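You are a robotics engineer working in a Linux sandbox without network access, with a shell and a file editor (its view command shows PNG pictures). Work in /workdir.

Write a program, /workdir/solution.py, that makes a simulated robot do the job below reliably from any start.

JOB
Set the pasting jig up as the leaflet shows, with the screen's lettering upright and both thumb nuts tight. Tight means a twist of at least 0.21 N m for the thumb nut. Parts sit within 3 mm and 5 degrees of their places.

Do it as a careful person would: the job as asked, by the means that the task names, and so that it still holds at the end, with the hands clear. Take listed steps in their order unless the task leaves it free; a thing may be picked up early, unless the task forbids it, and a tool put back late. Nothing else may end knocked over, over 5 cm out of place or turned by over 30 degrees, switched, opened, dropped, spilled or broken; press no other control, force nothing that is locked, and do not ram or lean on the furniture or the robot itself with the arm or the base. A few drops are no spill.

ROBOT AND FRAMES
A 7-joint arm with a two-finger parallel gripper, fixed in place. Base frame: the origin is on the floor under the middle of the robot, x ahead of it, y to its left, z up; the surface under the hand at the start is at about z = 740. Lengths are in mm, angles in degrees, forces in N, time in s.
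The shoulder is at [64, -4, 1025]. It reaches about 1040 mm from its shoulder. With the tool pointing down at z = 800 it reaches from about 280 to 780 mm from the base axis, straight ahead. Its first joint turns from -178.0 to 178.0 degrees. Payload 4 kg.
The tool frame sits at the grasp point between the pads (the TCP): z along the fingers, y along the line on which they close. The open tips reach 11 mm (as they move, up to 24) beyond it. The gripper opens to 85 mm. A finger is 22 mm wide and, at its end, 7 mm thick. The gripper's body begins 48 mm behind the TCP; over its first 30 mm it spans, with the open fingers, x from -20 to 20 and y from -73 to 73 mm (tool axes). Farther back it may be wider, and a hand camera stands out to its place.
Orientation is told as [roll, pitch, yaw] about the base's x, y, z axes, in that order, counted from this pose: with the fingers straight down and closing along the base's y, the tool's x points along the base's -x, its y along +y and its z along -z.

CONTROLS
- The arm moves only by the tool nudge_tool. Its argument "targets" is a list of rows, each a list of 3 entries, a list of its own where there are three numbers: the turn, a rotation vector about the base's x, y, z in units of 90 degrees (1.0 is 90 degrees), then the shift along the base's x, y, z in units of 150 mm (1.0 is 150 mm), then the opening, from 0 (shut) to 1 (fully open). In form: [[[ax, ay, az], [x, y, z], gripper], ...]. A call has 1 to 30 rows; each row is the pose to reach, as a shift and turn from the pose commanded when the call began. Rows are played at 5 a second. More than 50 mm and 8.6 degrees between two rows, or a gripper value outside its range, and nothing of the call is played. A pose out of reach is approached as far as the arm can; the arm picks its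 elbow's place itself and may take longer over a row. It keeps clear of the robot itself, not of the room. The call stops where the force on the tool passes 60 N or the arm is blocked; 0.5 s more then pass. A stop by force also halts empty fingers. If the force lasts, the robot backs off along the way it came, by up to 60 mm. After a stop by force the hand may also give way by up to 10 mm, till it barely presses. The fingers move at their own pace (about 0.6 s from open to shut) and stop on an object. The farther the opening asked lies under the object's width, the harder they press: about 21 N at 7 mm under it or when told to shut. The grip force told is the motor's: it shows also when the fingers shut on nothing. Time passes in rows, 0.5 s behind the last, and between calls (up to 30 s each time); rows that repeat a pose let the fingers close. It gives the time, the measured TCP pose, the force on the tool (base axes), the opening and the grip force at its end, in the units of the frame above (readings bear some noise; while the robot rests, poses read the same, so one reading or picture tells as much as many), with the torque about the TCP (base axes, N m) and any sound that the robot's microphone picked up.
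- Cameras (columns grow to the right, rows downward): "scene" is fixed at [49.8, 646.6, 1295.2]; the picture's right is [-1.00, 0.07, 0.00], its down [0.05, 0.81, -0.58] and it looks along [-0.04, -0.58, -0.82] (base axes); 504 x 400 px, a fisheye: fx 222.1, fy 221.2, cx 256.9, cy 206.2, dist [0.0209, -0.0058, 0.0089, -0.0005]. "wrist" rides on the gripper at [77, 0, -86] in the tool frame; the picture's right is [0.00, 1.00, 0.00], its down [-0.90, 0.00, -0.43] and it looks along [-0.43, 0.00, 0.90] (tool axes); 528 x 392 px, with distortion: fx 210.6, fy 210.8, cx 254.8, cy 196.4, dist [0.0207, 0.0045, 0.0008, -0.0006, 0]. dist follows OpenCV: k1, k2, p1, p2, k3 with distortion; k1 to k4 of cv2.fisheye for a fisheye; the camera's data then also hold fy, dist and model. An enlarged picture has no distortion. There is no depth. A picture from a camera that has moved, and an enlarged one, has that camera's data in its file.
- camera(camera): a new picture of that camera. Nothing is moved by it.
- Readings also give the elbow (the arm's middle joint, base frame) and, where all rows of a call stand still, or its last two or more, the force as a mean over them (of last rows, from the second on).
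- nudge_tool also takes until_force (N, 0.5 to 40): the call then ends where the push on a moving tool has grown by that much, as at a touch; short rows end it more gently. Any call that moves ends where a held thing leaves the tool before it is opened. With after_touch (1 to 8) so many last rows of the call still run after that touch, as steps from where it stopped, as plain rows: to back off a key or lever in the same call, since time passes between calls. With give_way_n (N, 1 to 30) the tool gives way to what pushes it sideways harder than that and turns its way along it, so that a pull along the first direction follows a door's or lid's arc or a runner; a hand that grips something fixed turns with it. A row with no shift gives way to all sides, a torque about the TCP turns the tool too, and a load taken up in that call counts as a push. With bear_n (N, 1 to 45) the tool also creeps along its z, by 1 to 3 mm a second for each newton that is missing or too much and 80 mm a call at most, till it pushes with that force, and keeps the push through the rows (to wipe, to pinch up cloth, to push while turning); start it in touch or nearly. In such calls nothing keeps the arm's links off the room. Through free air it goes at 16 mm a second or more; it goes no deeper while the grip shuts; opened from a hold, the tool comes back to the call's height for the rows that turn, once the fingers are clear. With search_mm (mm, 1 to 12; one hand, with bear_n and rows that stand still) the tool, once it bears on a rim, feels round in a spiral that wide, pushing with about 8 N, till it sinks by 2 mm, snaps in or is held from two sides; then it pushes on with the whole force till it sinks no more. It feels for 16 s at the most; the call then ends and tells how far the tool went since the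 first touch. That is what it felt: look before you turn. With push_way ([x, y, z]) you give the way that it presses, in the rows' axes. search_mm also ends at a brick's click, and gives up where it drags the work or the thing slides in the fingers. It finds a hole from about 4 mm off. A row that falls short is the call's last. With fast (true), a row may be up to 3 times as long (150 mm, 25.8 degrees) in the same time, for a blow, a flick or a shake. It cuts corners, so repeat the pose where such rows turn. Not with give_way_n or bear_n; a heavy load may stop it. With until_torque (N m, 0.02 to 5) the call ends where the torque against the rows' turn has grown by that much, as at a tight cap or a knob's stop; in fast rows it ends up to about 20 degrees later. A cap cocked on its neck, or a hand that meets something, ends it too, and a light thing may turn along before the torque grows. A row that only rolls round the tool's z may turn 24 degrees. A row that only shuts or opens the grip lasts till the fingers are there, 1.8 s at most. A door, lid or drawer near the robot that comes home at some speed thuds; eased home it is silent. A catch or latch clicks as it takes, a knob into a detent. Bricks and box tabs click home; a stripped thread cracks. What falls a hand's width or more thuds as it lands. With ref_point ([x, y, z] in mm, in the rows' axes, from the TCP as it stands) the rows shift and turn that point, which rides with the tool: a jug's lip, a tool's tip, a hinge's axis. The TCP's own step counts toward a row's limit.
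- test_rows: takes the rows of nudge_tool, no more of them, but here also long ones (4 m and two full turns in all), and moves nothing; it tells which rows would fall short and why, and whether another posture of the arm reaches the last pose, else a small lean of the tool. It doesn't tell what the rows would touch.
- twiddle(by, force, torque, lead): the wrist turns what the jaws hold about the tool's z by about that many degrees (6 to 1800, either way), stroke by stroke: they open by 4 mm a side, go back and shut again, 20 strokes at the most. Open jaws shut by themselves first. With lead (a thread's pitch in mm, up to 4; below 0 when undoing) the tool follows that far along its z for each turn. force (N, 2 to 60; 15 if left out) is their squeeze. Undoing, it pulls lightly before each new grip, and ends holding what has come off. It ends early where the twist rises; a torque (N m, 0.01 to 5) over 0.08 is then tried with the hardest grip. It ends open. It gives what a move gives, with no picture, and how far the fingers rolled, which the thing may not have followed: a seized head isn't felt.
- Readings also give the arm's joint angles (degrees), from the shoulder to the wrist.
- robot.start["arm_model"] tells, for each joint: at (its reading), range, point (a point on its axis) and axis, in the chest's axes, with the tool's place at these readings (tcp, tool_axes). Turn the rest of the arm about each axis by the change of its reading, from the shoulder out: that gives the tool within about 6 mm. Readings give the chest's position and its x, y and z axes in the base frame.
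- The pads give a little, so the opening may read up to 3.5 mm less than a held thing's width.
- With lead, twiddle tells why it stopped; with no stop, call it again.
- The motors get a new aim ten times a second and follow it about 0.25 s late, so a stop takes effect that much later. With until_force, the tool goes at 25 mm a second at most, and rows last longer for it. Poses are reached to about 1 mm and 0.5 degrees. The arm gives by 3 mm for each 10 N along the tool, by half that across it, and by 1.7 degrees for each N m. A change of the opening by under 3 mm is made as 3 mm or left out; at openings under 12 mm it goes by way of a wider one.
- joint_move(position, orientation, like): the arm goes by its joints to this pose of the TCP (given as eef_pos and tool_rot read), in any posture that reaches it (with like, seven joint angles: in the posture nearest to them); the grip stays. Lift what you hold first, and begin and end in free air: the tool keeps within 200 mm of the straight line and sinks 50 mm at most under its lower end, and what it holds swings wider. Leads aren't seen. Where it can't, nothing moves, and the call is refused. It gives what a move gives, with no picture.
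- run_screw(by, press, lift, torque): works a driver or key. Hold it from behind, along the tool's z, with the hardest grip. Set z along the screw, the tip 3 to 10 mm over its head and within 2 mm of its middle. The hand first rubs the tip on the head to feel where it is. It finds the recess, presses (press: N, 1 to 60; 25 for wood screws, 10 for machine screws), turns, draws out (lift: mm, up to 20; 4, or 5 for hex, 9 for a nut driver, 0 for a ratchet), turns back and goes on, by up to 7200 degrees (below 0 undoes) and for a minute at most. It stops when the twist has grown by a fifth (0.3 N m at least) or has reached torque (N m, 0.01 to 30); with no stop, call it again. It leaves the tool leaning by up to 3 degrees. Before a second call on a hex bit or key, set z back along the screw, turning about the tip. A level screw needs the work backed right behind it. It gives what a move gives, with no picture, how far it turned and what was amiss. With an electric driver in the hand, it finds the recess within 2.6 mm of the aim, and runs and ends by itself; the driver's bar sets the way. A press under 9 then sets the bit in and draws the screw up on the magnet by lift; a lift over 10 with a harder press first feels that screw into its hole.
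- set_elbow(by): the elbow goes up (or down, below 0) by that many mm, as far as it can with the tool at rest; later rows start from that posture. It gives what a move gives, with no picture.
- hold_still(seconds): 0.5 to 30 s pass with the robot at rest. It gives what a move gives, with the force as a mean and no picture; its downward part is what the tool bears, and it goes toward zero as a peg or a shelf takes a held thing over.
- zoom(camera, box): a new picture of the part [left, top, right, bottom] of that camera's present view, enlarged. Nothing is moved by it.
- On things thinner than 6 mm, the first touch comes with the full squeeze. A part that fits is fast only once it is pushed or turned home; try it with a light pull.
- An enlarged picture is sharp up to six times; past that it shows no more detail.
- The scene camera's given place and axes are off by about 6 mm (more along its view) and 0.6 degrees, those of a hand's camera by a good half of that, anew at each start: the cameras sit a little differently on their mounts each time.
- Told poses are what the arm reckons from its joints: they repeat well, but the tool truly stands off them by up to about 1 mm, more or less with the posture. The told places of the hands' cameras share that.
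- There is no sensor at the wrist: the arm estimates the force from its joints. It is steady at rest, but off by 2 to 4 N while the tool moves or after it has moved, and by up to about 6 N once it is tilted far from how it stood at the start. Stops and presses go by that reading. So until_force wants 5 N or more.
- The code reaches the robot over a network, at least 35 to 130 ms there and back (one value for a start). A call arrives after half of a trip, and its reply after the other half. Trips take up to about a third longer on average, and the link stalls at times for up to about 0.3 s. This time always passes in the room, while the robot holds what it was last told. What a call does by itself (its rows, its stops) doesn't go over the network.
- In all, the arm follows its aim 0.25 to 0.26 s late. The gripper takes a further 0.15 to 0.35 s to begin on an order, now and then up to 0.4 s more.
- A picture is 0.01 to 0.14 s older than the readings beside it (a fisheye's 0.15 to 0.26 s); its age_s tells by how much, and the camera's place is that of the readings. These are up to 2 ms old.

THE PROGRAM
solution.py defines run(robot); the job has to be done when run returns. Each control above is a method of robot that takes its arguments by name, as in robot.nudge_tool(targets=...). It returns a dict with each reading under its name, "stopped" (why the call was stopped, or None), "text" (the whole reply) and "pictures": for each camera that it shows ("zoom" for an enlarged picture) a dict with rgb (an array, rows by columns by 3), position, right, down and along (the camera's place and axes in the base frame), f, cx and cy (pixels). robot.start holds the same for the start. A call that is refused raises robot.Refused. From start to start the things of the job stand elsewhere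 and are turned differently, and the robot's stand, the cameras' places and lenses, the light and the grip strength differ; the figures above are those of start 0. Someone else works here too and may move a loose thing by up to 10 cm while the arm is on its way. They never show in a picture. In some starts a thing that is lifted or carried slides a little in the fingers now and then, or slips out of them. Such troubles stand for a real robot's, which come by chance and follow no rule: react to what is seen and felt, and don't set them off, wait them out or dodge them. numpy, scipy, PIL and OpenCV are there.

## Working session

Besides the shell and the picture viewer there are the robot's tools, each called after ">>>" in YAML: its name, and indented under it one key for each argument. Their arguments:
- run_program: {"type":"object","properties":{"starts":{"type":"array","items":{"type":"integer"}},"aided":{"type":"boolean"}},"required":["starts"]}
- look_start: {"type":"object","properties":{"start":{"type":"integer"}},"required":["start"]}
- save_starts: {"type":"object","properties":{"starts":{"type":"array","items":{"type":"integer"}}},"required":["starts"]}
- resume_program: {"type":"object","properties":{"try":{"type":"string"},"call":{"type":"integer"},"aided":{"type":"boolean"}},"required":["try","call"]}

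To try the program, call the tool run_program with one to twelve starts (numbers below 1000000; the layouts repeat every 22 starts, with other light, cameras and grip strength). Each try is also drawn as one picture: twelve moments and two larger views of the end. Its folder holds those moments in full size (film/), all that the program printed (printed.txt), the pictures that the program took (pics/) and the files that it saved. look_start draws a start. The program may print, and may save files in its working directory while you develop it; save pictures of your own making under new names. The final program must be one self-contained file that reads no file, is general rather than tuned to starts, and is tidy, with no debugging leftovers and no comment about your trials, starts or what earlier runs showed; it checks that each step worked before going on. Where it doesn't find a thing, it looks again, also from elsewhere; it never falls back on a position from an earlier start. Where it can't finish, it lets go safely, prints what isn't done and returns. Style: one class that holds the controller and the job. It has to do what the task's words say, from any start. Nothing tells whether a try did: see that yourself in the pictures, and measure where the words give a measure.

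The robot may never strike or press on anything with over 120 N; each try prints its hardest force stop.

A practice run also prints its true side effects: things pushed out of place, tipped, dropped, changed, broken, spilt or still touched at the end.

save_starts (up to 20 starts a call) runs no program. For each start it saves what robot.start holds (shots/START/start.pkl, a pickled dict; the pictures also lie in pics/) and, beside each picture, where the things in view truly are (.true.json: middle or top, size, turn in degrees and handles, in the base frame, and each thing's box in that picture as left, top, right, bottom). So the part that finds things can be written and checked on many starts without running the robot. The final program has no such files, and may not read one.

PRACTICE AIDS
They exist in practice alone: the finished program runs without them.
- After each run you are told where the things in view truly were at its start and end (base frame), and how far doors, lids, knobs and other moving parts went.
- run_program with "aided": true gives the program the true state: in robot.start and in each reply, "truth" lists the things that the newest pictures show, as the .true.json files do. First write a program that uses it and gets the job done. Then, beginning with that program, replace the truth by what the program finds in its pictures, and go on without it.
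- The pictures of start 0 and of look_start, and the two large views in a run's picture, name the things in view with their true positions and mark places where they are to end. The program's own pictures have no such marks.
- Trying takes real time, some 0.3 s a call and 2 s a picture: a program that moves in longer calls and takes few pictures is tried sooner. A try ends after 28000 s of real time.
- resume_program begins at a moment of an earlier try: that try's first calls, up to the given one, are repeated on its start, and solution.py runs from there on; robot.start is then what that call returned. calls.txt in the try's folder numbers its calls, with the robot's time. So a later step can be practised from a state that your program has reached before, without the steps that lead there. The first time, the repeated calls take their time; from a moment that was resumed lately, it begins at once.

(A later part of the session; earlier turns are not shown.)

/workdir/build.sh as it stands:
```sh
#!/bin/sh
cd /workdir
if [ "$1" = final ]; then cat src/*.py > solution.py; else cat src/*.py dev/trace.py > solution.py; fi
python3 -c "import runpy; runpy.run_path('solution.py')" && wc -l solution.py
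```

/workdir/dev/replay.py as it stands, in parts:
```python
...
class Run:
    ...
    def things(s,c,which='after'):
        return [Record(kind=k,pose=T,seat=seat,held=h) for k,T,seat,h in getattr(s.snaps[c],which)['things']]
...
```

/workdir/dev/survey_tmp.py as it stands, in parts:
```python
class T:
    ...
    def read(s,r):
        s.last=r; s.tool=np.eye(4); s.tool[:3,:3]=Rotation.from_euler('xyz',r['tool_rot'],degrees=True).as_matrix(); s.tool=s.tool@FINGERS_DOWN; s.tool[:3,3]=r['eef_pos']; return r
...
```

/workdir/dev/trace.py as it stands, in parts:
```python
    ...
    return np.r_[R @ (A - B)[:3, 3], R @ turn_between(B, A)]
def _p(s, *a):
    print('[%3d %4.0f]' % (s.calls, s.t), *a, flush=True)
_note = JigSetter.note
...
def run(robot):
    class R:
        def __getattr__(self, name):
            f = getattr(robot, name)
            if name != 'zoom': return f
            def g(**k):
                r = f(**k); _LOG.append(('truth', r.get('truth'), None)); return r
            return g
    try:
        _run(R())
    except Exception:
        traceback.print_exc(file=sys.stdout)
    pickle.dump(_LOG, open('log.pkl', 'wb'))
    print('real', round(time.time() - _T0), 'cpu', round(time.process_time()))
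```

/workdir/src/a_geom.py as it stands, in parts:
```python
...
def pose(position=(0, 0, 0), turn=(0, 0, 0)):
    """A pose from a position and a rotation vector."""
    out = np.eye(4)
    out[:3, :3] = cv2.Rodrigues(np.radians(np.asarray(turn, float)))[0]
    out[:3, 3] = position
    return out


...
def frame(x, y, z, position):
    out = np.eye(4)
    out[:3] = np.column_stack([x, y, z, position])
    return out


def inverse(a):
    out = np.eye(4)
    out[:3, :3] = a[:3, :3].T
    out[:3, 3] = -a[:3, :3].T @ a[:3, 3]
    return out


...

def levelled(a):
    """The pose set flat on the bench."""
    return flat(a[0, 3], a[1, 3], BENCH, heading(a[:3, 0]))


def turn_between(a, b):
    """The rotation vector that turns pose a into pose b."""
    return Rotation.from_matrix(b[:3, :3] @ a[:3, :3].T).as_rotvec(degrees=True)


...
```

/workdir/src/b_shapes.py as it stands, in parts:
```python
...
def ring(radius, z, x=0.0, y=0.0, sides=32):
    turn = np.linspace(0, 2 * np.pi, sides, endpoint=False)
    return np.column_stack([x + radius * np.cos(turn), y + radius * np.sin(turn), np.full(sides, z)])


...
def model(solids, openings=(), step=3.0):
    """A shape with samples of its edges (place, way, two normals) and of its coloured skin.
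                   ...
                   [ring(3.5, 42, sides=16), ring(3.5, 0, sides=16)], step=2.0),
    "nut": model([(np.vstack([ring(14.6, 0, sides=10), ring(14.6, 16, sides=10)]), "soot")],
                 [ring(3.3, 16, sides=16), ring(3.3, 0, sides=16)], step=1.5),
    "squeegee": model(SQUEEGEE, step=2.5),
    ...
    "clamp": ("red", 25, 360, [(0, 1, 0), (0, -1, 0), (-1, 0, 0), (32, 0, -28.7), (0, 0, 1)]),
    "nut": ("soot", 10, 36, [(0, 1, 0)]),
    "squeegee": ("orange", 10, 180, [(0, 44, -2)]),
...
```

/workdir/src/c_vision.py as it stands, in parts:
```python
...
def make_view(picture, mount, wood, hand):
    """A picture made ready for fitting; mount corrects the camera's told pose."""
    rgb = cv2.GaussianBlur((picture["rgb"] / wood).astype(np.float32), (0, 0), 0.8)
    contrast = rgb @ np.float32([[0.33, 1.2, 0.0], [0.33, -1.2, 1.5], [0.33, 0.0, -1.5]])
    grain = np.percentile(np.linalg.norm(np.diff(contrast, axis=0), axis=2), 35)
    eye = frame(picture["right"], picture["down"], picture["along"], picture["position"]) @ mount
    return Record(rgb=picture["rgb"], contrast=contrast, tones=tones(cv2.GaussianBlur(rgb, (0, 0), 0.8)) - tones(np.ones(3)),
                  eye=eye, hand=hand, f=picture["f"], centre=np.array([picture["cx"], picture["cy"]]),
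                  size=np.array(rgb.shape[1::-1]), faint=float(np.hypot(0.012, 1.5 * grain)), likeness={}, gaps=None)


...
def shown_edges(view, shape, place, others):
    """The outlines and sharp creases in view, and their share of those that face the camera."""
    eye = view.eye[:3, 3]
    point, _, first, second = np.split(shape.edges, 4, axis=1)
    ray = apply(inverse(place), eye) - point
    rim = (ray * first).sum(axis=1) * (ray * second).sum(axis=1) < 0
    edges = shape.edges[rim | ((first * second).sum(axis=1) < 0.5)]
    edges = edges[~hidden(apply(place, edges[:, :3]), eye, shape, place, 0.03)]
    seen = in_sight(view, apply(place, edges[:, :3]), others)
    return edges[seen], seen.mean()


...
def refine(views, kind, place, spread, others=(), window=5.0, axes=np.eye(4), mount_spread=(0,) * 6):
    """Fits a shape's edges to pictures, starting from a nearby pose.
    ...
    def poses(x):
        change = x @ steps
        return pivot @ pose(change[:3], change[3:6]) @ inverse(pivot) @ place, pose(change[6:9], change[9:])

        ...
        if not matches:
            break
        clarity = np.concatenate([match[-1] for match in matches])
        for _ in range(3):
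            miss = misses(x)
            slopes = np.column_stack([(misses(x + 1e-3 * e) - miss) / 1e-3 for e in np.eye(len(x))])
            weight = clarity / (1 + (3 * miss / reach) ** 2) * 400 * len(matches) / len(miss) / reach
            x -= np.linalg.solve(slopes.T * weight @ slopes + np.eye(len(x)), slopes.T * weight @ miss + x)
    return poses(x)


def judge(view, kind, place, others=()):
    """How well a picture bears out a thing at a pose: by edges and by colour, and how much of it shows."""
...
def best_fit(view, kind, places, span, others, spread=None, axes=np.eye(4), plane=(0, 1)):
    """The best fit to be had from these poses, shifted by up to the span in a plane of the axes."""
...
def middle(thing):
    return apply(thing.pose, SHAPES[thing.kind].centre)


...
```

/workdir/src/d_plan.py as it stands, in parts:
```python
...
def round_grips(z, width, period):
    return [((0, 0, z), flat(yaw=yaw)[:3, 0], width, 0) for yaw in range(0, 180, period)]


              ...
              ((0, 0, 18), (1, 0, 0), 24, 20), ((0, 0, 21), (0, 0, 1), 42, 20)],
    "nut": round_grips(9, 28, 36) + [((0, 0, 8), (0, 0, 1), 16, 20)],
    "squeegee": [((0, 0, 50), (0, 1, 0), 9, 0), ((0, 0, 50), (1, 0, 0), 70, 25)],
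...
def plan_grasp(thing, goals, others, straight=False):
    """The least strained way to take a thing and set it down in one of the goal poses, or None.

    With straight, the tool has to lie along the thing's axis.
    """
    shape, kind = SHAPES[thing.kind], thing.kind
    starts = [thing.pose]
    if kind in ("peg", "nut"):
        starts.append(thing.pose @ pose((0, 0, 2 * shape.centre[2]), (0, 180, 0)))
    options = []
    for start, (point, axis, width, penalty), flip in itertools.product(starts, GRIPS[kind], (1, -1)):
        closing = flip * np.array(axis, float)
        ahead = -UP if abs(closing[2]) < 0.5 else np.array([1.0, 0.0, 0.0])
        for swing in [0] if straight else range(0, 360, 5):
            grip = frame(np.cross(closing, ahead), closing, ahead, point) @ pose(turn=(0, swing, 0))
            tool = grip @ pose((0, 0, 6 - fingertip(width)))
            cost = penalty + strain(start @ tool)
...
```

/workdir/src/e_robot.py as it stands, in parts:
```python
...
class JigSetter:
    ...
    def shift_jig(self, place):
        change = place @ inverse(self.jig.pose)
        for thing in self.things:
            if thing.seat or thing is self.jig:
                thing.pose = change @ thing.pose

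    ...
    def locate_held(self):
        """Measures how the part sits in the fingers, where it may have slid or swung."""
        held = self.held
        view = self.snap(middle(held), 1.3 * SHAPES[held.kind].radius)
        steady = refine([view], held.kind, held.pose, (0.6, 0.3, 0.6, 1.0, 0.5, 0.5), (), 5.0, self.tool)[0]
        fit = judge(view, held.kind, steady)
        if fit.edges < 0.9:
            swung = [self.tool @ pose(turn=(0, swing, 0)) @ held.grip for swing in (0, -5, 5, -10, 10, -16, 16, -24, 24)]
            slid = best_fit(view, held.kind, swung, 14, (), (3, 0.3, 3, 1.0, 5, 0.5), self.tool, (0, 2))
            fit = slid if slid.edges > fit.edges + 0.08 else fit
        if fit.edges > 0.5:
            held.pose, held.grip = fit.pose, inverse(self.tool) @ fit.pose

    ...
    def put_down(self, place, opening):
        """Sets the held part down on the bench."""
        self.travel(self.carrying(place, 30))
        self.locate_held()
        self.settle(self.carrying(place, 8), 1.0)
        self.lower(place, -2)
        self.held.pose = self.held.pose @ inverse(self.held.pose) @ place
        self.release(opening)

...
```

View /workdir/view/t.png

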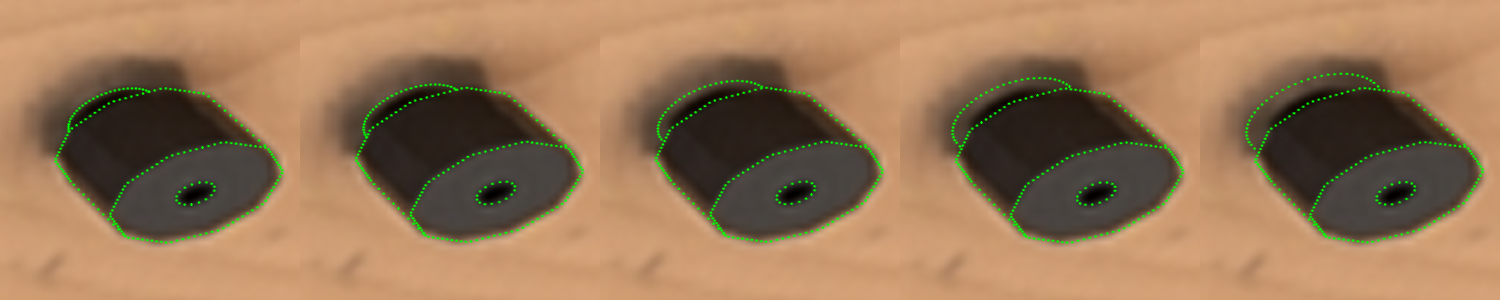

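```bash
cd /workdir && python3 - <<'EOF'
def sub(p,a,b):
    s=open(p).read(); assert s.count(a)==1,(p,a,s.count(a)); open(p,'w').write(s.replace(a,b))
sub('src/b_shapes.py','''    "nut": model([(np.vstack([ring(14.6, 0, sides=10), ring(14.6, 16, sides=10)]), "soot")],
''','''    "nut": model([(np.vstack([ring(14.58, 4.9, sides=10), ring(14.58, 16, sides=10)]), "soot"),
                  (np.vstack([ring(8, 0), ring(8, 6)]), "soot")],
''')
sub('src/b_shapes.py','''"nut": ("soot", 10, 36, [(0, 1, 0)]),''','''"nut": ("soot", 10, 36, [(0, 1, 0), (0, 0, 1)]),''')
sub('src/d_plan.py','''if kind in ("peg", "nut"):
        starts''','''if kind == "peg":
        starts''')
sub('src/d_plan.py','round_grips(9, 28, 36)','round_grips(10.5, 28, 36)')
sub('src/a_geom.py','''def levelled(a):''','''def squared(a):
    """The pose with its axes made square again, which rounding undoes."""
    return pose(a[:3, 3], turn_between(np.eye(4), a))


def levelled(a):''')
sub('src/c_vision.py','''    return poses(x)


def judge''','''    return tuple(map(squared, poses(x)))


def judge''')
sub('src/c_vision.py','''    eye = frame(picture["right"], picture["down"], picture["along"], picture["position"]) @ mount''','''    eye = squared(frame(picture["right"], picture["down"], picture["along"], picture["position"])) @ mount''')
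sub('src/c_vision.py','return edges[seen], seen.mean()','return edges[seen], seen.sum() / max(len(seen), 1)')
sub('src/e_robot.py','thing.pose = change @ thing.pose','thing.pose = squared(change @ thing.pose)')
sub('src/e_robot.py','''        steady = refine([view], held.kind, held.pose, (0.6, 0.3, 0.6, 1.0, 0.5, 0.5), (), 5.0, self.tool)[0]
        fit = judge(view, held.kind, steady)
        if fit.edges < 0.9:
            swung = [self.tool @ pose(turn=(0, swing, 0)) @ held.grip for swing in (0, -5, 5, -10, 10, -16, 16, -24, 24)]
            slid = best_fit(view, held.kind, swung, 14, (), (3, 0.3, 3, 1.0, 5, 0.5), self.tool, (0, 2))
''','''        fit = best_fit(view, held.kind, [held.pose], 3, (), (0.7, 0.7, 0.5, 1.0, 0.4, 0.6), self.tool)
        if fit.edges < 0.88:
            swung = [self.tool @ pose(turn=(0, swing, 0)) @ inverse(self.tool) @ fit.pose
                     for swing in (0, -5, 5, -10, 10, -16, 16, -24, 24)]
            slid = best_fit(view, held.kind, swung, 14, (), (3, 1, 3, 1.0, 5, 0.6), self.tool, (0, 2))
''')
sub('src/e_robot.py','self.held.pose = self.held.pose @ inverse(self.held.pose) @ place','self.held.pose = place')
EOF
cat > dev/sub.py <<'EOF'
def sub(p,a,b):
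    p='/workdir/'+p; s=open(p).read(); assert s.count(a)==1,(p,a,s.count(a)); open(p,'w').write(s.replace(a,b))
EOF
python3 - <<'EOF'
exec(open('/workdir/dev/sub.py').read())
sub('dev/trace.py',"""    print('real', round(time.time() - _T0), 'cpu', round(time.process_time()))""","""    open('trace.txt', 'w').write('\\n'.join(_TEXT) + '\\n')
    print('real', round(time.time() - _T0), 'cpu', round(time.process_time()), 'seated', len({l.split('SEATED')[1].split('[')[0] for l in _TEXT if 'SEATED' in l}))""")
sub('dev/trace.py',"""def _p(s, *a):
    print('[%3d %4.0f]' % (s.calls, s.t), *a, flush=True)""","""_TEXT = []
_print = print
def print(*a, **k):
    _TEXT.append('>>> ' + ' '.join(map(str, a))); _print(*a, **k)
def _p(s, *a):
    _TEXT.append(' '.join(map(str, ('[%3d %4.0f]' % (s.calls, s.t), *a))))""")
sub('dev/trace.py',"traceback.print_exc(file=sys.stdout)","print(traceback.format_exc()[-700:])")
EOF
./build.sh
```

```text
1304 solution.py
```

>>> run_program:
  starts: [21,0,3,19]
  aided: true

```text
start 21: the program ran to its end; ended at 812 s after 358 calls; force stops 0; side effects: none; picture: runs/021_start21/film.png
truly, at the start (base frame, mm): pasting jig middle [467.0, 389.0, 777.0], turned -45.0 degrees; small chalkboard middle [239.0, 366.0, 750.0], turned -48.0 degrees; framed screen middle [483.0, 109.0, 754.0], turned -39.0 degrees; toe clamp middle [220.0, 626.0, 761.0], turned -108.0 degrees; stop peg middle [339.0, 632.0, 765.0], turned -1.0 degrees; toe clamp middle [338.0, 553.0, 761.0], turned 158.0 degrees; stop peg middle [560.0, 506.0, 765.0], turned 159.0 degrees; orange squeegee middle [568.0, 200.0, 773.0], turned -15.0 degrees; thumb nut middle [697.0, 236.0, 748.0], turned 89.0 degrees; thumb nut middle [287.0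, 234.0, 748.0], turned -98.0 degrees
truly, at the end (base frame, mm): pasting jig middle [467.0, 389.0, 777.0], turned -45.0 degrees; small chalkboard middle [476.0, 398.0, 770.0], turned 135.0 degrees; framed screen middle [476.0, 398.0, 778.0], turned -45.0 degrees; toe clamp middle [537.0, 336.0, 781.0], turned 135.0 degrees; stop peg middle [460.0, 319.0, 771.0], turned 39.0 degrees; toe clamp middle [413.0, 460.0, 781.0], turned -45.0 degrees; stop peg middle [397.0, 382.0, 771.0], turned 149.0 degrees; orange squeegee middle [416.0, 337.0, 774.0], turned -45.0 degrees; thumb nut middle [404.0, 469.0, 810.0], turned 104.0 degrees; thumb nut middle [547.0, 326.0, 810.0], turned -111.0 degrees; squeegee holder middle [568.0, 199.0, 749.0], turned -15.0 degrees; leaflet middle [678.0, 580.0, 873.0], turned -41.0 degrees
real 927 cpu 46 seated 9

start 0: the program ran to its end; ended at 862 s after 383 calls; force stops 0; side effects: none; picture: runs/021_start0/film.png
truly, at the start (base frame, mm): pasting jig middle [355.0, 505.0, 777.0], turned 0.0 degrees; small chalkboard middle [208.0, 318.0, 750.0], turned 154.0 degrees; framed screen middle [470.0, 304.0, 754.0], turned -91.0 degrees; toe clamp middle [65.0, 451.0, 761.0], turned -173.0 degrees; stop peg middle [93.0, 523.0, 765.0], turned -34.0 degrees; toe clamp middle [19.0, 393.0, 761.0], turned 102.0 degrees; stop peg middle [194.0, 450.0, 765.0], turned 38.0 degrees; orange squeegee middle [608.0, 533.0, 773.0], turned 7.0 degrees; thumb nut middle [364.0, 290.0, 748.0], turned -20.0 degrees; thumb nut middle [601.0, 328.0, 748.0], turned 107.0 degrees; squeegee holder middle [608.0, 533.0, 749.0], turned 7.0 degrees
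truly, at the end (base frame, mm): pasting jig middle [355.0, 505.0, 777.0], turned 0.0 degrees; small chalkboard middle [355.0, 517.0, 770.0], turned 0.0 degrees; framed screen middle [355.0, 517.0, 778.0], turned 0.0 degrees; toe clamp middle [443.0, 516.0, 781.0], turned 180.0 degrees; stop peg middle [309.0, 451.0, 771.0], turned -49.0 degrees; toe clamp middle [268.0, 518.0, 781.0], turned -1.0 degrees; stop peg middle [399.0, 450.0, 771.0], turned 21.0 degrees; orange squeegee middle [355.0, 431.0, 774.0], turned -1.0 degrees; thumb nut middle [456.0, 516.0, 810.0], turned -33.0 degrees; thumb nut middle [253.0, 517.0, 810.0], turned 112.0 degrees; leaflet middle [271.0, 781.0, 873.0], turned -10.0 degrees; squeegee holder middle [608.0, 532.0, 749.0], turned 7.0 degrees
the squeegee does not sit in its place
real 1028 cpu 58 seated 9

start 3: the program ran to its end; ended at 870 s after 387 calls; force stops 0; side effects: jig squeegee is still touched; picture: runs/021_start3/film.png
truly, at the start (base frame, mm): pasting jig middle [596.0, 228.0, 777.0], turned 138.0 degrees; small chalkboard middle [381.0, 143.0, 750.0], turned -34.0 degrees; framed screen middle [578.0, -11.0, 754.0], turned -41.0 degrees; toe clamp middle [409.0, 294.0, 761.0], turned -138.0 degrees; stop peg middle [346.0, 345.0, 765.0], turned 69.0 degrees; toe clamp middle [463.0, 37.0, 761.0], turned 0.0 degrees; stop peg middle [493.0, 444.0, 765.0], turned -80.0 degrees; orange squeegee middle [812.0, 43.0, 773.0], turned -44.0 degrees; thumb nut middle [661.0, -94.0, 748.0], turned 43.0 degrees; thumb nut middle [794.0, -31.0, 748.0], turned 111.0 degrees; squeegee holder middle [812.0, 43.0, 749.0], turned -44.0 degrees
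truly, at the end (base frame, mm): pasting jig middle [596.0, 228.0, 777.0], turned 139.0 degrees; small chalkboard middle [588.0, 220.0, 770.0], turned -42.0 degrees; framed screen middle [588.0, 220.0, 778.0], turned 138.0 degrees; toe clamp middle [654.0, 161.0, 781.0], turned 139.0 degrees; stop peg middle [666.0, 239.0, 771.0], turned 26.0 degrees; toe clamp middle [522.0, 277.0, 781.0], turned -41.0 degrees; stop peg middle [598.0, 299.0, 771.0], turned -112.0 degrees; orange squeegee middle [646.0, 282.0, 803.0], turned -41.0 degrees; thumb nut middle [512.0, 287.0, 810.0], turned 33.0 degrees; thumb nut middle [664.0, 152.0, 810.0], turned 105.0 degrees; leaflet middle [730.0, 425.0, 873.0], turned -36.0 degrees
the squeegee does not go in
Traceback (most recent call last):
  File "solution.py", line 1299, in run
    _run(R())
    ~~~~^^^^^
  File "solution.py", line 1225, in run
    JigSetter(robot).run()
    ~~~~~~~~~~~~~~~~~~~~^^
  File "solution.py", line 1214, in run
    self.advance(seat)
    ~~~~~~~~~~~~^^^^^^
  File "solution.py", line 1197, in advance
    self.insert(seat, plan)
    ~~~~~~~~~~~^^^^^^^^^^^^
  File "solution.py", line 1270, in g
    r = f(s, *a, **k)
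  File "solution.py", line 1133, in insert
    raise RuntimeError(f"the {seat.name} does not go in")
RuntimeError: the squeegee does not go in

real 978 cpu 65 seated 8

start 19: the program ran to its end; ended at 880 s after 390 calls; force stops 0; side effects: none; picture: runs/021_start19/film.png
truly, at the start (base frame, mm): pasting jig middle [605.0, 145.0, 777.0], turned -90.0 degrees; small chalkboard middle [414.0, 320.0, 750.0], turned -86.0 degrees; framed screen middle [444.0, -47.0, 754.0], turned 88.0 degrees; toe clamp middle [530.0, 413.0, 761.0], turned 26.0 degrees; stop peg middle [683.0, 363.0, 765.0], turned 140.0 degrees; toe clamp middle [602.0, 439.0, 761.0], turned 126.0 degrees; stop peg middle [719.0, 427.0, 765.0], turned -120.0 degrees; orange squeegee middle [651.0, -62.0, 773.0], turned -73.0 degrees; thumb nut middle [719.0, -130.0, 748.0], turned -103.0 degrees; thumb nut middle [544.0, -108.0, 748.0], turned 24.0 degrees; squeegee holder middle [651.0, -62.0, 749.0], turned -73.0 degrees
truly, at the end (base frame, mm): pasting jig middle [605.0, 146.0, 777.0], turned -90.0 degrees; small chalkboard middle [617.0, 146.0, 770.0], turned -90.0 degrees; framed screen middle [618.0, 146.0, 778.0], turned -90.0 degrees; toe clamp middle [617.0, 59.0, 781.0], turned 90.0 degrees; stop peg middle [551.0, 101.0, 771.0], turned 110.0 degrees; toe clamp middle [617.0, 233.0, 781.0], turned -90.0 degrees; stop peg middle [550.0, 191.0, 771.0], turned -150.0 degrees; orange squeegee middle [531.0, 146.0, 774.0], turned 90.0 degrees; thumb nut middle [617.0, 44.0, 810.0], turned -122.0 degrees; thumb nut middle [617.0, 247.0, 810.0], turned 63.0 degrees; squeegee holder middle [650.0, -63.0, 749.0], turned -72.0 degrees; leaflet middle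 [864.0, 121.0, 873.0], turned -86.0 degrees
the squeegee does not sit in its place
the squeegee is not where it was
real 983 cpu 50 seated 9
```

```bash
cd /workdir; grep -n "PLAN right thumb" -A200 runs/021_start0/trace.txt | cut -d- -f2- | cut -c1-250; echo; grep "PLAN squeegee" -A70 runs/021_start3/trace.txt | cut -c1-250
```

```text
34/-35
[217  298]   part nut True [ 0.46 -0.3  -0.18  0.    0.    7.06] 1.00/0.50/1.00 1.00/0.50/1.00
[221  305]  fetched 27.6 20.7
[224  309]   held [ 0.12  1.21 -0.2   0.31 -0.29  0.33] 0.93/0.41/0.84 0.91/0.41/0.84
[226  309]   jig [-0.06  0.94  0.16 -0.05 -0.03 -0.02] 0.94/0.44/0.45
[229  312]   held [ 0.18  0.13 -0.07  0.1   0.07  0.1 ] 0.94/0.42/0.84 0.94/0.42/0.84
[231  312]   jig [-0.    0.04  0.16  0.   -0.01  0.01] 0.87/0.42/0.41
[232  315]   lower True from [ 0.1  -0.06 16.2  -0.1   0.03 -0.21] to [-0.01 -0.22  5.8  -0.    0.06 -0.21]
[232  315]  inserted right thumb nut [-0.01 -0.22  5.8 ]
[236  319]   jig [-0.11  0.09  0.06  0.08 -0.04 -0.03] 0.95/0.50/0.43
[236  319]  SEATED right thumb nut [-0.21 -0.13  5.43] 0.2 0.0 0.98
[242  393]    ~ fingers rolled: 900.0 | strokes: 6 F [0.4, -1.5, 0.2] w 43.2
[246  396]   jig [ 0.12 -0.09 -0.42 -0.08 -0.27  0.04] 0.97/0.57/0.52
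[246  396]  SEATED right thumb nut [0.1  0.46 2.91] 0.03 0.0 0.97
[254  478]    ~ fingers rolled: 900.0 | strokes: 6 F [1.0, -1.2, 0.0] w 41.7
[258  482]   jig [ 0.09 -0.13  0.11 -0.   -0.01 -0.07] 0.98/0.53/0.44
[258  482]  SEATED right thumb nut [0.17 0.69 0.25] 0.26 0.0 0.97
[269  544]    ~ fingers rolled: 363.0 | strokes: 5 | stopped: the twist at the wrist rose to the torque asked for F [0.7, -0.9, 0.7] w 41.7
[273  548]   jig [ 0.09 -0.09 -0.08  0.08  0.1  -0.03] 0.94/0.45/0.51
[273  548]  SEATED right thumb nut [-0.06  0.58 -0.42] 0.13 0.0 0.98
[273  548] PLAN left thumb nut direct cost 7 w 28 tilt 0 roll -31/-52
[275  552]   part nut True [-0.15  0.72  0.17  0.    0.   -1.64] 0.97/0.59/1.00 0.97/0.59/1.00
[279  559]  fetched 27.6 20.8
[282  564]   held [-0.77  1.62  0.58  0.07 -0.23  0.13] 0.91/0.30/0.82 0.92/0.30/0.82
[284  564]   jig [ 0.16 -0.77  0.25 -0.04  0.28  0.07] 0.99/0.69/0.38
[287  567]   held [-0.25 -0.36  0.18  0.01  0.04  0.1 ] 0.93/0.39/0.84 0.93/0.39/0.84
[289  567]   jig [-0.12  0.2  -0.14 -0.03 -0.02  0.02] 0.99/0.68/0.33
[290  569]   lower True from [-0.32  0.23 16.49 -0.04 -0.02  0.  ] to [-0.47  0.04  5.69 -0.01 -0.12  0.  ]
[290  569]  inserted left thumb nut [-0.47  0.04  5.69]
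[294  573]   jig [-0.21  0.19  0.01  0.08 -0.   -0.21] 0.99/0.67/0.36
[294  573]  SEATED left thumb nut [-0.41 -0.48  5.41] 0.22 0.0 0.99
[303  652]    ~ fingers rolled: 900.0 | strokes: 6 F [-0.4, -1.3, 1.5] w 43.2
[307  655]   jig [ 0.33  0.04  0.06 -0.15 -0.09  0.08] 0.99/0.43/0.49
[307  655]  SEATED left thumb nut [-0.18  0.35  3.04] 0.08 0.0 0.99
[315  738]    ~ fingers rolled: 900.0 | strokes: 6 F [0.3, -0.6, -0.1] w 42.0
[319  741]   jig [-0.16 -0.23  0.48  0.05  0.   -0.01] 0.95/0.43/0.49
[319  741]  SEATED left thumb nut [-0.21  0.5   0.32] 0.06 0.0 0.97
[327  801]    ~ fingers rolled: 383.0 | strokes: 5 | stopped: the twist at the wrist rose to the torque asked for F [-0.7, -0.7, 0.7] w 41.7
[331  804]   jig [-0.25  0.17 -0.7   0.    0.15  0.02] 0.99/0.35/0.41
[331  804]  SEATED left thumb nut [-0.32  0.37 -0.44] 0.11 0.0 0.98
[331  804] PLAN squeegee direct cost 20 w 9 tilt 20 roll -43/-68
[333  808]   part squeegee True [-0.12  0.32 -0.69  0.    0.    0.08] 0.94/0.71/1.00 0.95/0.71/1.00
[337  815]  fetched 8.7 20.4
[340  820]   held [1.   0.26 0.83 1.24 0.51 0.67] 0.79/0.38/0.87 0.92/0.38/0.89
[342  820]   jig [ 0.3   0.38  0.73  0.06 -0.17 -0.  ] 0.88/0.62/0.25
[345  823]   held [-0.57  0.79 -0.14 -0.51 -0.17 -0.42] 0.85/0.15/0.89 0.86/0.31/0.85
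[347  823]   jig [-0.15  0.14  0.22 -0.13 -0.02 -0.05] 0.87/0.62/0.22
[348  827]   lower True from [ 0.13 -0.06 18.46 -0.35  0.49  0.17] to [-0.23 -0.16 -1.19 -0.35 -0.11  0.17]
[348  827]  inserted squeegee [-0.23 -0.16 -1.19]
[352  831]   jig [ 0.04 -0.05 -0.34  0.12 -0.05  0.02] 0.96/0.60/0.30
[352  831]   part squeegee True [ 0.   -0.01 -0.23  0.   -0.    0.02] 0.94/0.48/1.00 0.94/0.48/1.00
>>> the squeegee does not sit in its place
[352  831] PLAN squeegee direct cost 1 w 9 tilt 1 roll -57/-56
[355  834]   part squeegee True [-0.28  0.06 -0.08  0.    0.    0.46] 0.67/0.46/0.88 0.68/0.46/0.88
[359  841]  fetched 8.7 21.0
[362  844]   held [-1.44  0.87  0.72  0.65 -1.1   0.36] 0.62/0.18/0.89 0.94/0.48/0.84
[364  844]   jig [ 0.29  0.02 -0.12 -0.07  0.08 -0.06] 0.96/0.47/0.23
[367  847]   held [ 0.13  0.48 -0.06 -0.34  0.09 -0.16] 0.93/0.33/0.84 0.91/0.35/0.84
[369  847]   jig [ 0.16 -0.32 -0.12  0.07 -0.03 -0.  ] 0.97/0.54/0.23
[373  850]   held [ 0.29  0.08 -0.24 -0.1   0.03 -0.02] 0.92/0.37/0.84 0.92/0.41/0.84
[375  850]   jig [-0.26  0.18 -0.14  0.01 -0.02 -0.03] 0.91/0.52/0.23
[376  855]   lower True from [-0.38  0.56 19.5  -0.01  0.22 -0.22] to [-0.48 -0.24 -0.8  -0.01  0.22 -0.22]
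[376  855]  inserted squeegee [-0.48 -0.24 -0.8 ]
[380  858]   jig [ 0.14 -0.19  0.19 -0.02  0.04  0.09] 1.00/0.50/0.29
[380  858]  SEATED squeegee [ 0.05 -0.32 -0.48] 0.14 0.21 0.95

[319  803] PLAN squeegee direct cost 22 w 9 tilt 20 roll -54/-77
[321  807]   part squeegee True [ 1.35  0.08 -0.56  0.    0.   -0.46] 0.85/0.87/1.00 0.81/0.87/1.00
[327  816]  fetched 9.2 22.9
[330  820]   held [-7.7  -1.17  1.07 -0.75 -9.06  0.52] 0.54/0.71/0.89 0.91/0.62/0.74
[332  820]   jig [-1.36  0.06 -0.04 -0.03 -0.04  0.12] 0.81/0.51/0.25
[335  824]   held [ 1.94 -0.27  1.76  0.02  4.16  0.03] 0.85/0.70/0.74 0.94/0.65/0.73
[337  824]   jig [ 0.4   0.29 -0.65  0.19 -0.12  0.12] 0.95/0.52/0.20
[341  828]   held [ 0.47  0.08 -0.22  0.2  -0.01  0.12] 0.88/0.57/0.73 0.80/0.59/0.72
[343  828]   jig [-0.01 -0.48  0.14 -0.02 -0.02  0.1 ] 0.90/0.45/0.22
[344  831]    ~ stopped in row 12: the force on the tool changed by as much as was asked; the commanded pose now lies on the row's line, as far along as the tool got F [0.2, 1.4, 1.6] w 8.7
[344  831]   lower False from [ 0.27  0.53 18.7   0.21 -0.31 -0.41] to [ 0.46  0.65  7.1  -0.06 -0.2  -0.14]
[348  837]   held [-0.08 -0.02  0.24  0.09  0.11 -0.03] 0.98/0.61/0.73 0.98/0.61/0.73
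[350  837]   jig [-0.08  0.42  0.18 -0.06  0.09 -0.17] 0.90/0.46/0.34
[353  840]   held [ 0.48 -0.04 -0.21 -0.05  0.18  0.1 ] 0.94/0.58/0.74 0.94/0.58/0.74
[355  840]   jig [ 0.07 -0.37 -0.28  0.07 -0.11  0.11] 0.89/0.53/0.22
[356  843]    ~ stopped in row 13: the force on the tool changed by as much as was asked; the commanded pose now lies on the row's line, as far along as the tool got F [1.0, 0.8, 1.5] w 8.7
[356  843]   lower False from [ 1.23 -0.14 18.91 -0.21 -0.44 -0.02] to [ 0.63 -0.01  7.29 -0.35 -0.19 -0.15]
[360  848]   held [-0.22  0.03  0.24 -0.04  0.05  0.08] 0.96/0.64/0.72 0.94/0.65/0.73
[362  848]   jig [ 0.04  0.4   0.21 -0.08  0.08 -0.08] 0.93/0.48/0.33
[365  851]   held [-0.29  0.01 -0.06  0.12  0.12 -0.01] 0.93/0.66/0.72 0.93/0.66/0.72
[367  851]   jig [-0.18 -0.14  0.15  0.09 -0.04  0.12] 0.87/0.41/0.22
[368  854]    ~ stopped in row 13: the force on the tool changed by as much as was asked; the commanded pose now lies on the row's line, as far along as the tool got F [1.6, 0.7, 1.2] w 8.7
[368  854]   lower False from [ 0.73 -0.09 18.14 -0.13 -0.13 -0.42] to [ 0.07  0.17  6.64 -0.47  0.04  0.12]
[372  859]   held [ 0.56 -0.3  -0.21  0.52 -0.02 -0.57] 0.91/0.54/0.72 0.93/0.54/0.72
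[374  859]   jig [ 0.35  0.17  0.07 -0.1   0.04 -0.13] 0.92/0.43/0.33
[377  862]   held [-0.06  0.19  0.01 -0.41  0.19  0.45] 0.76/0.63/0.72 0.83/0.64/0.72
[379  862]   jig [-0.29 -0.16 -0.12  0.06 -0.12  0.09] 0.91/0.54/0.22
[383  865]   held [-0.19 -0.01  0.08 -0.11  0.08  0.11] 0.98/0.57/0.72 0.85/0.60/0.73
[385  865]   jig [-0.08 -0.02 -0.24  0.03  0.07  0.06] 0.85/0.54/0.22
[386  868]    ~ stopped in row 12: the force on the tool changed by as much as was asked; the commanded pose now lies on the row's line, as far along as the tool got F [1.7, 1.4, 2.4] w 8.7
[386  868]   lower False from [ 0.61  0.53 19.37 -0.22 -0.35 -0.19] to [-0.21  0.12  7.52 -0.23  0.19 -0.25]
>>> the squeegee does not go in
>>> Traceback (most recent call last):
  File "solution.py", line 1299, in run
    _run(R())
    ~~~~^^^^^
  File "solution.py", line 1225, in run
    JigSetter(robot).run()
    ~~~~~~~~~~~~~~~~~~~~^^
  File "solution.py", line 1214, in run
    self.advance(seat)
    ~~~~~~~~~~~~^^^^^^
  File "solution.py", line 1197, in advance
    self.insert(seat, plan)
    ~~~~~~~~~~~^^^^^^^^^^^^
  File "solution.py", line 1270, in g
    r = f(s, *a, **k)
  File "solution.py", line 1133, in insert
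    raise RuntimeError(f"the {seat.name} does not go in")
RuntimeError: the squeegee does not go in
```

View /workdir/runs/021_start21/film.png

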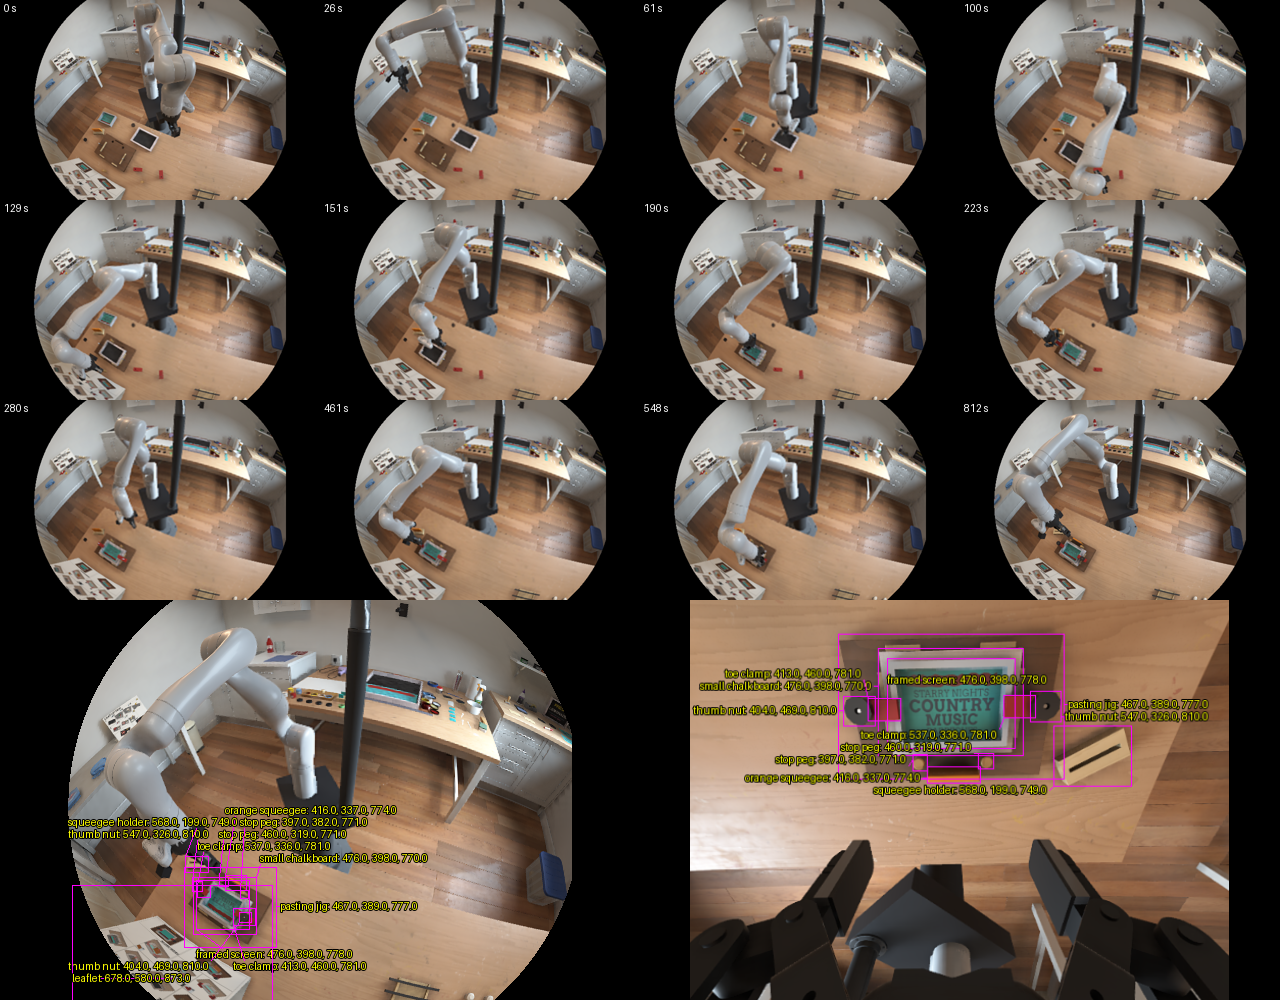

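```bash
cd /workdir && grep "PLAN squeegee" -A40 runs/021_start19/trace.txt | cut -c1-200 | grep -v "  jig"; python3 dev/replay.py 021_start3 321 330 335 384 021_start0 351 355 021_start19 list 2>/dev/null | tail -c 900; python3 - <<'EOF'
exec(open('/workdir/dev/replay.py').read())
r=Run('021_start3')
for c in (321,330,335,341,348,377,383):
    print(c,[(t['centre'],t['yaw'],{k:v for k,v in t.items() if k not in('name','centre','yaw','size')}) for t in r.snaps[c].truth if t['name']=='orange squeegee'],[middle(t) for t in r.things(c) if t.kind=='squeegee'])
EOF
```

```text
[318  783] PLAN squeegee direct cost 1 w 9 tilt 0 roll -67/74
[320  786]   part squeegee True [-1.49  0.18 -0.35  0.    0.    0.7 ] 0.93/0.78/0.84 0.93/0.77/0.84
[324  793]  fetched 8.7 39.1
[328  801]   held [-3.73  0.07  0.28  0.23 -0.08  0.05] 0.75/0.64/0.89 0.89/0.72/0.89
[333  805]   held [ 0.09 -0.28 -0.08  0.09 -0.05 -0.15] 0.86/0.75/0.90 0.88/0.75/0.91
[336  809]   lower True from [-0.61  0.24 19.31  0.29  0.55 -0.17] to [ 0.84 -0.21 -0.16 -0.2  -0.16 -0.28]
[336  809]  inserted squeegee [ 0.84 -0.21 -0.16]
[340  813]   part squeegee True [-0.    1.04  0.    0.    0.   -0.02] 0.72/0.66/0.87 0.54/0.84/0.87
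>>> the squeegee does not sit in its place
[340  813] PLAN squeegee direct cost 2 w 9 tilt 0 roll 74/73
[343  816]   part squeegee False [0. 0. 0. 0. 0. 0.] 0.48/0.90/0.87 0.47/0.90/0.87
>>> the squeegee is not where it was
[359  839] search [('squeegee', [524.0, 144.0, 786.0], 0)] missing []
[359  839] PLAN squeegee direct cost 1 w 9 tilt 0 roll 72/73
[361  849]   part squeegee True [-0.98 -4.09 -2.26 -4.17  3.31  1.61] 0.69/0.51/0.97 0.63/0.57/0.98
[367  858]  fetched 9.3 38.7
[370  861]   held [-0.21  2.36  1.99 -1.9  -2.64 -0.15] 0.51/0.46/0.91 0.65/0.70/0.86
[375  864]   held [ 4.55  0.92 10.34 -1.    5.99 -0.11] 0.67/0.69/0.82 0.87/0.51/0.78
[381  868]   held [-0.04 -0.23  0.22  0.26  0.11 -0.36] 0.91/0.54/0.75 0.86/0.57/0.83
[384  873]   lower True from [ 0.45  0.02 18.74 -0.14  0.02  0.16] to [-0.61 -0.35 -0.46 -0.05  0.22  0.15]
[384  873]  inserted squeegee [-0.61 -0.35 -0.46]
[388  877]  SEATED squeegee [-0.33 -0.79 -0.38] 0.34 0.35 0.98
ect'), (242, 'inspect'), (243, 'inspect'), (257, 'inspect'), (258, 'inspect'), (260, 'fetch'), (267, 'locate_held'), (268, 'line_up'), (269, 'line_up'), (272, 'locate_held'), (273, 'line_up'), (274, 'line_up'), (278, 'inspect'), (279, 'inspect'), (290, 'inspect'), (291, 'inspect'), (305, 'inspect'), (306, 'inspect'), (317, 'inspect'), (318, 'inspect'), (320, 'fetch'), (328, 'locate_held'), (329, 'line_up'), (330, 'line_up'), (333, 'locate_held'), (334, 'line_up'), (335, 'line_up'), (339, 'inspect'), (340, 'inspect'), (343, 'fetch'), (345, 'look'), (347, 'look'), (349, 'look'), (351, 'look'), (353, 'look'), (355, 'look'), (357, 'look'), (359, 'look'), (361, 'fetch'), (370, 'locate_held'), (371, 'line_up'), (372, 'line_up'), (375, 'locate_held'), (376, 'line_up'), (377, 'line_up'), (381, 'locate_held'), (382, 'line_up'), (383, 'line_up'),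 (387, 'inspect'), (388, 'inspect'), (390, 'look')]
321 [([812.0, 43.0, 773.0], -44.0, {'tilt': 0, 'foot_top_z': [745.0, 801.0]})] [array([812.75,  44.03, 773.06])]
330 [([647.0, 284.0, 813.0], -42.0, {'tilt': 1, 'foot_top_z': [785.0, 842.0]})] [array([645.63, 286.86, 809.31])]
335 [([646.0, 281.0, 797.0], -41.0, {'tilt': 10, 'foot_top_z': [764.0, 831.0]})] [array([646.18, 283.42, 792.31])]
341 [([646.0, 282.0, 797.0], -41.0, {'tilt': 6, 'foot_top_z': [765.0, 828.0]})] [array([645.7 , 284.35, 791.91])]
348 [([646.0, 282.0, 818.0], -41.0, {'tilt': 5, 'foot_top_z': [787.0, 849.0]})] [array([645.36, 284.51, 813.02])]
377 [([646.0, 283.0, 796.0], -42.0, {'tilt': 5, 'foot_top_z': [766.0, 827.0]})] [array([645.73, 284.48, 792.07])]
383 [([647.0, 283.0, 797.0], -41.0, {'tilt': 5, 'foot_top_z': [766.0, 828.0]})] [array([645.86, 284.86, 792.57])]
```

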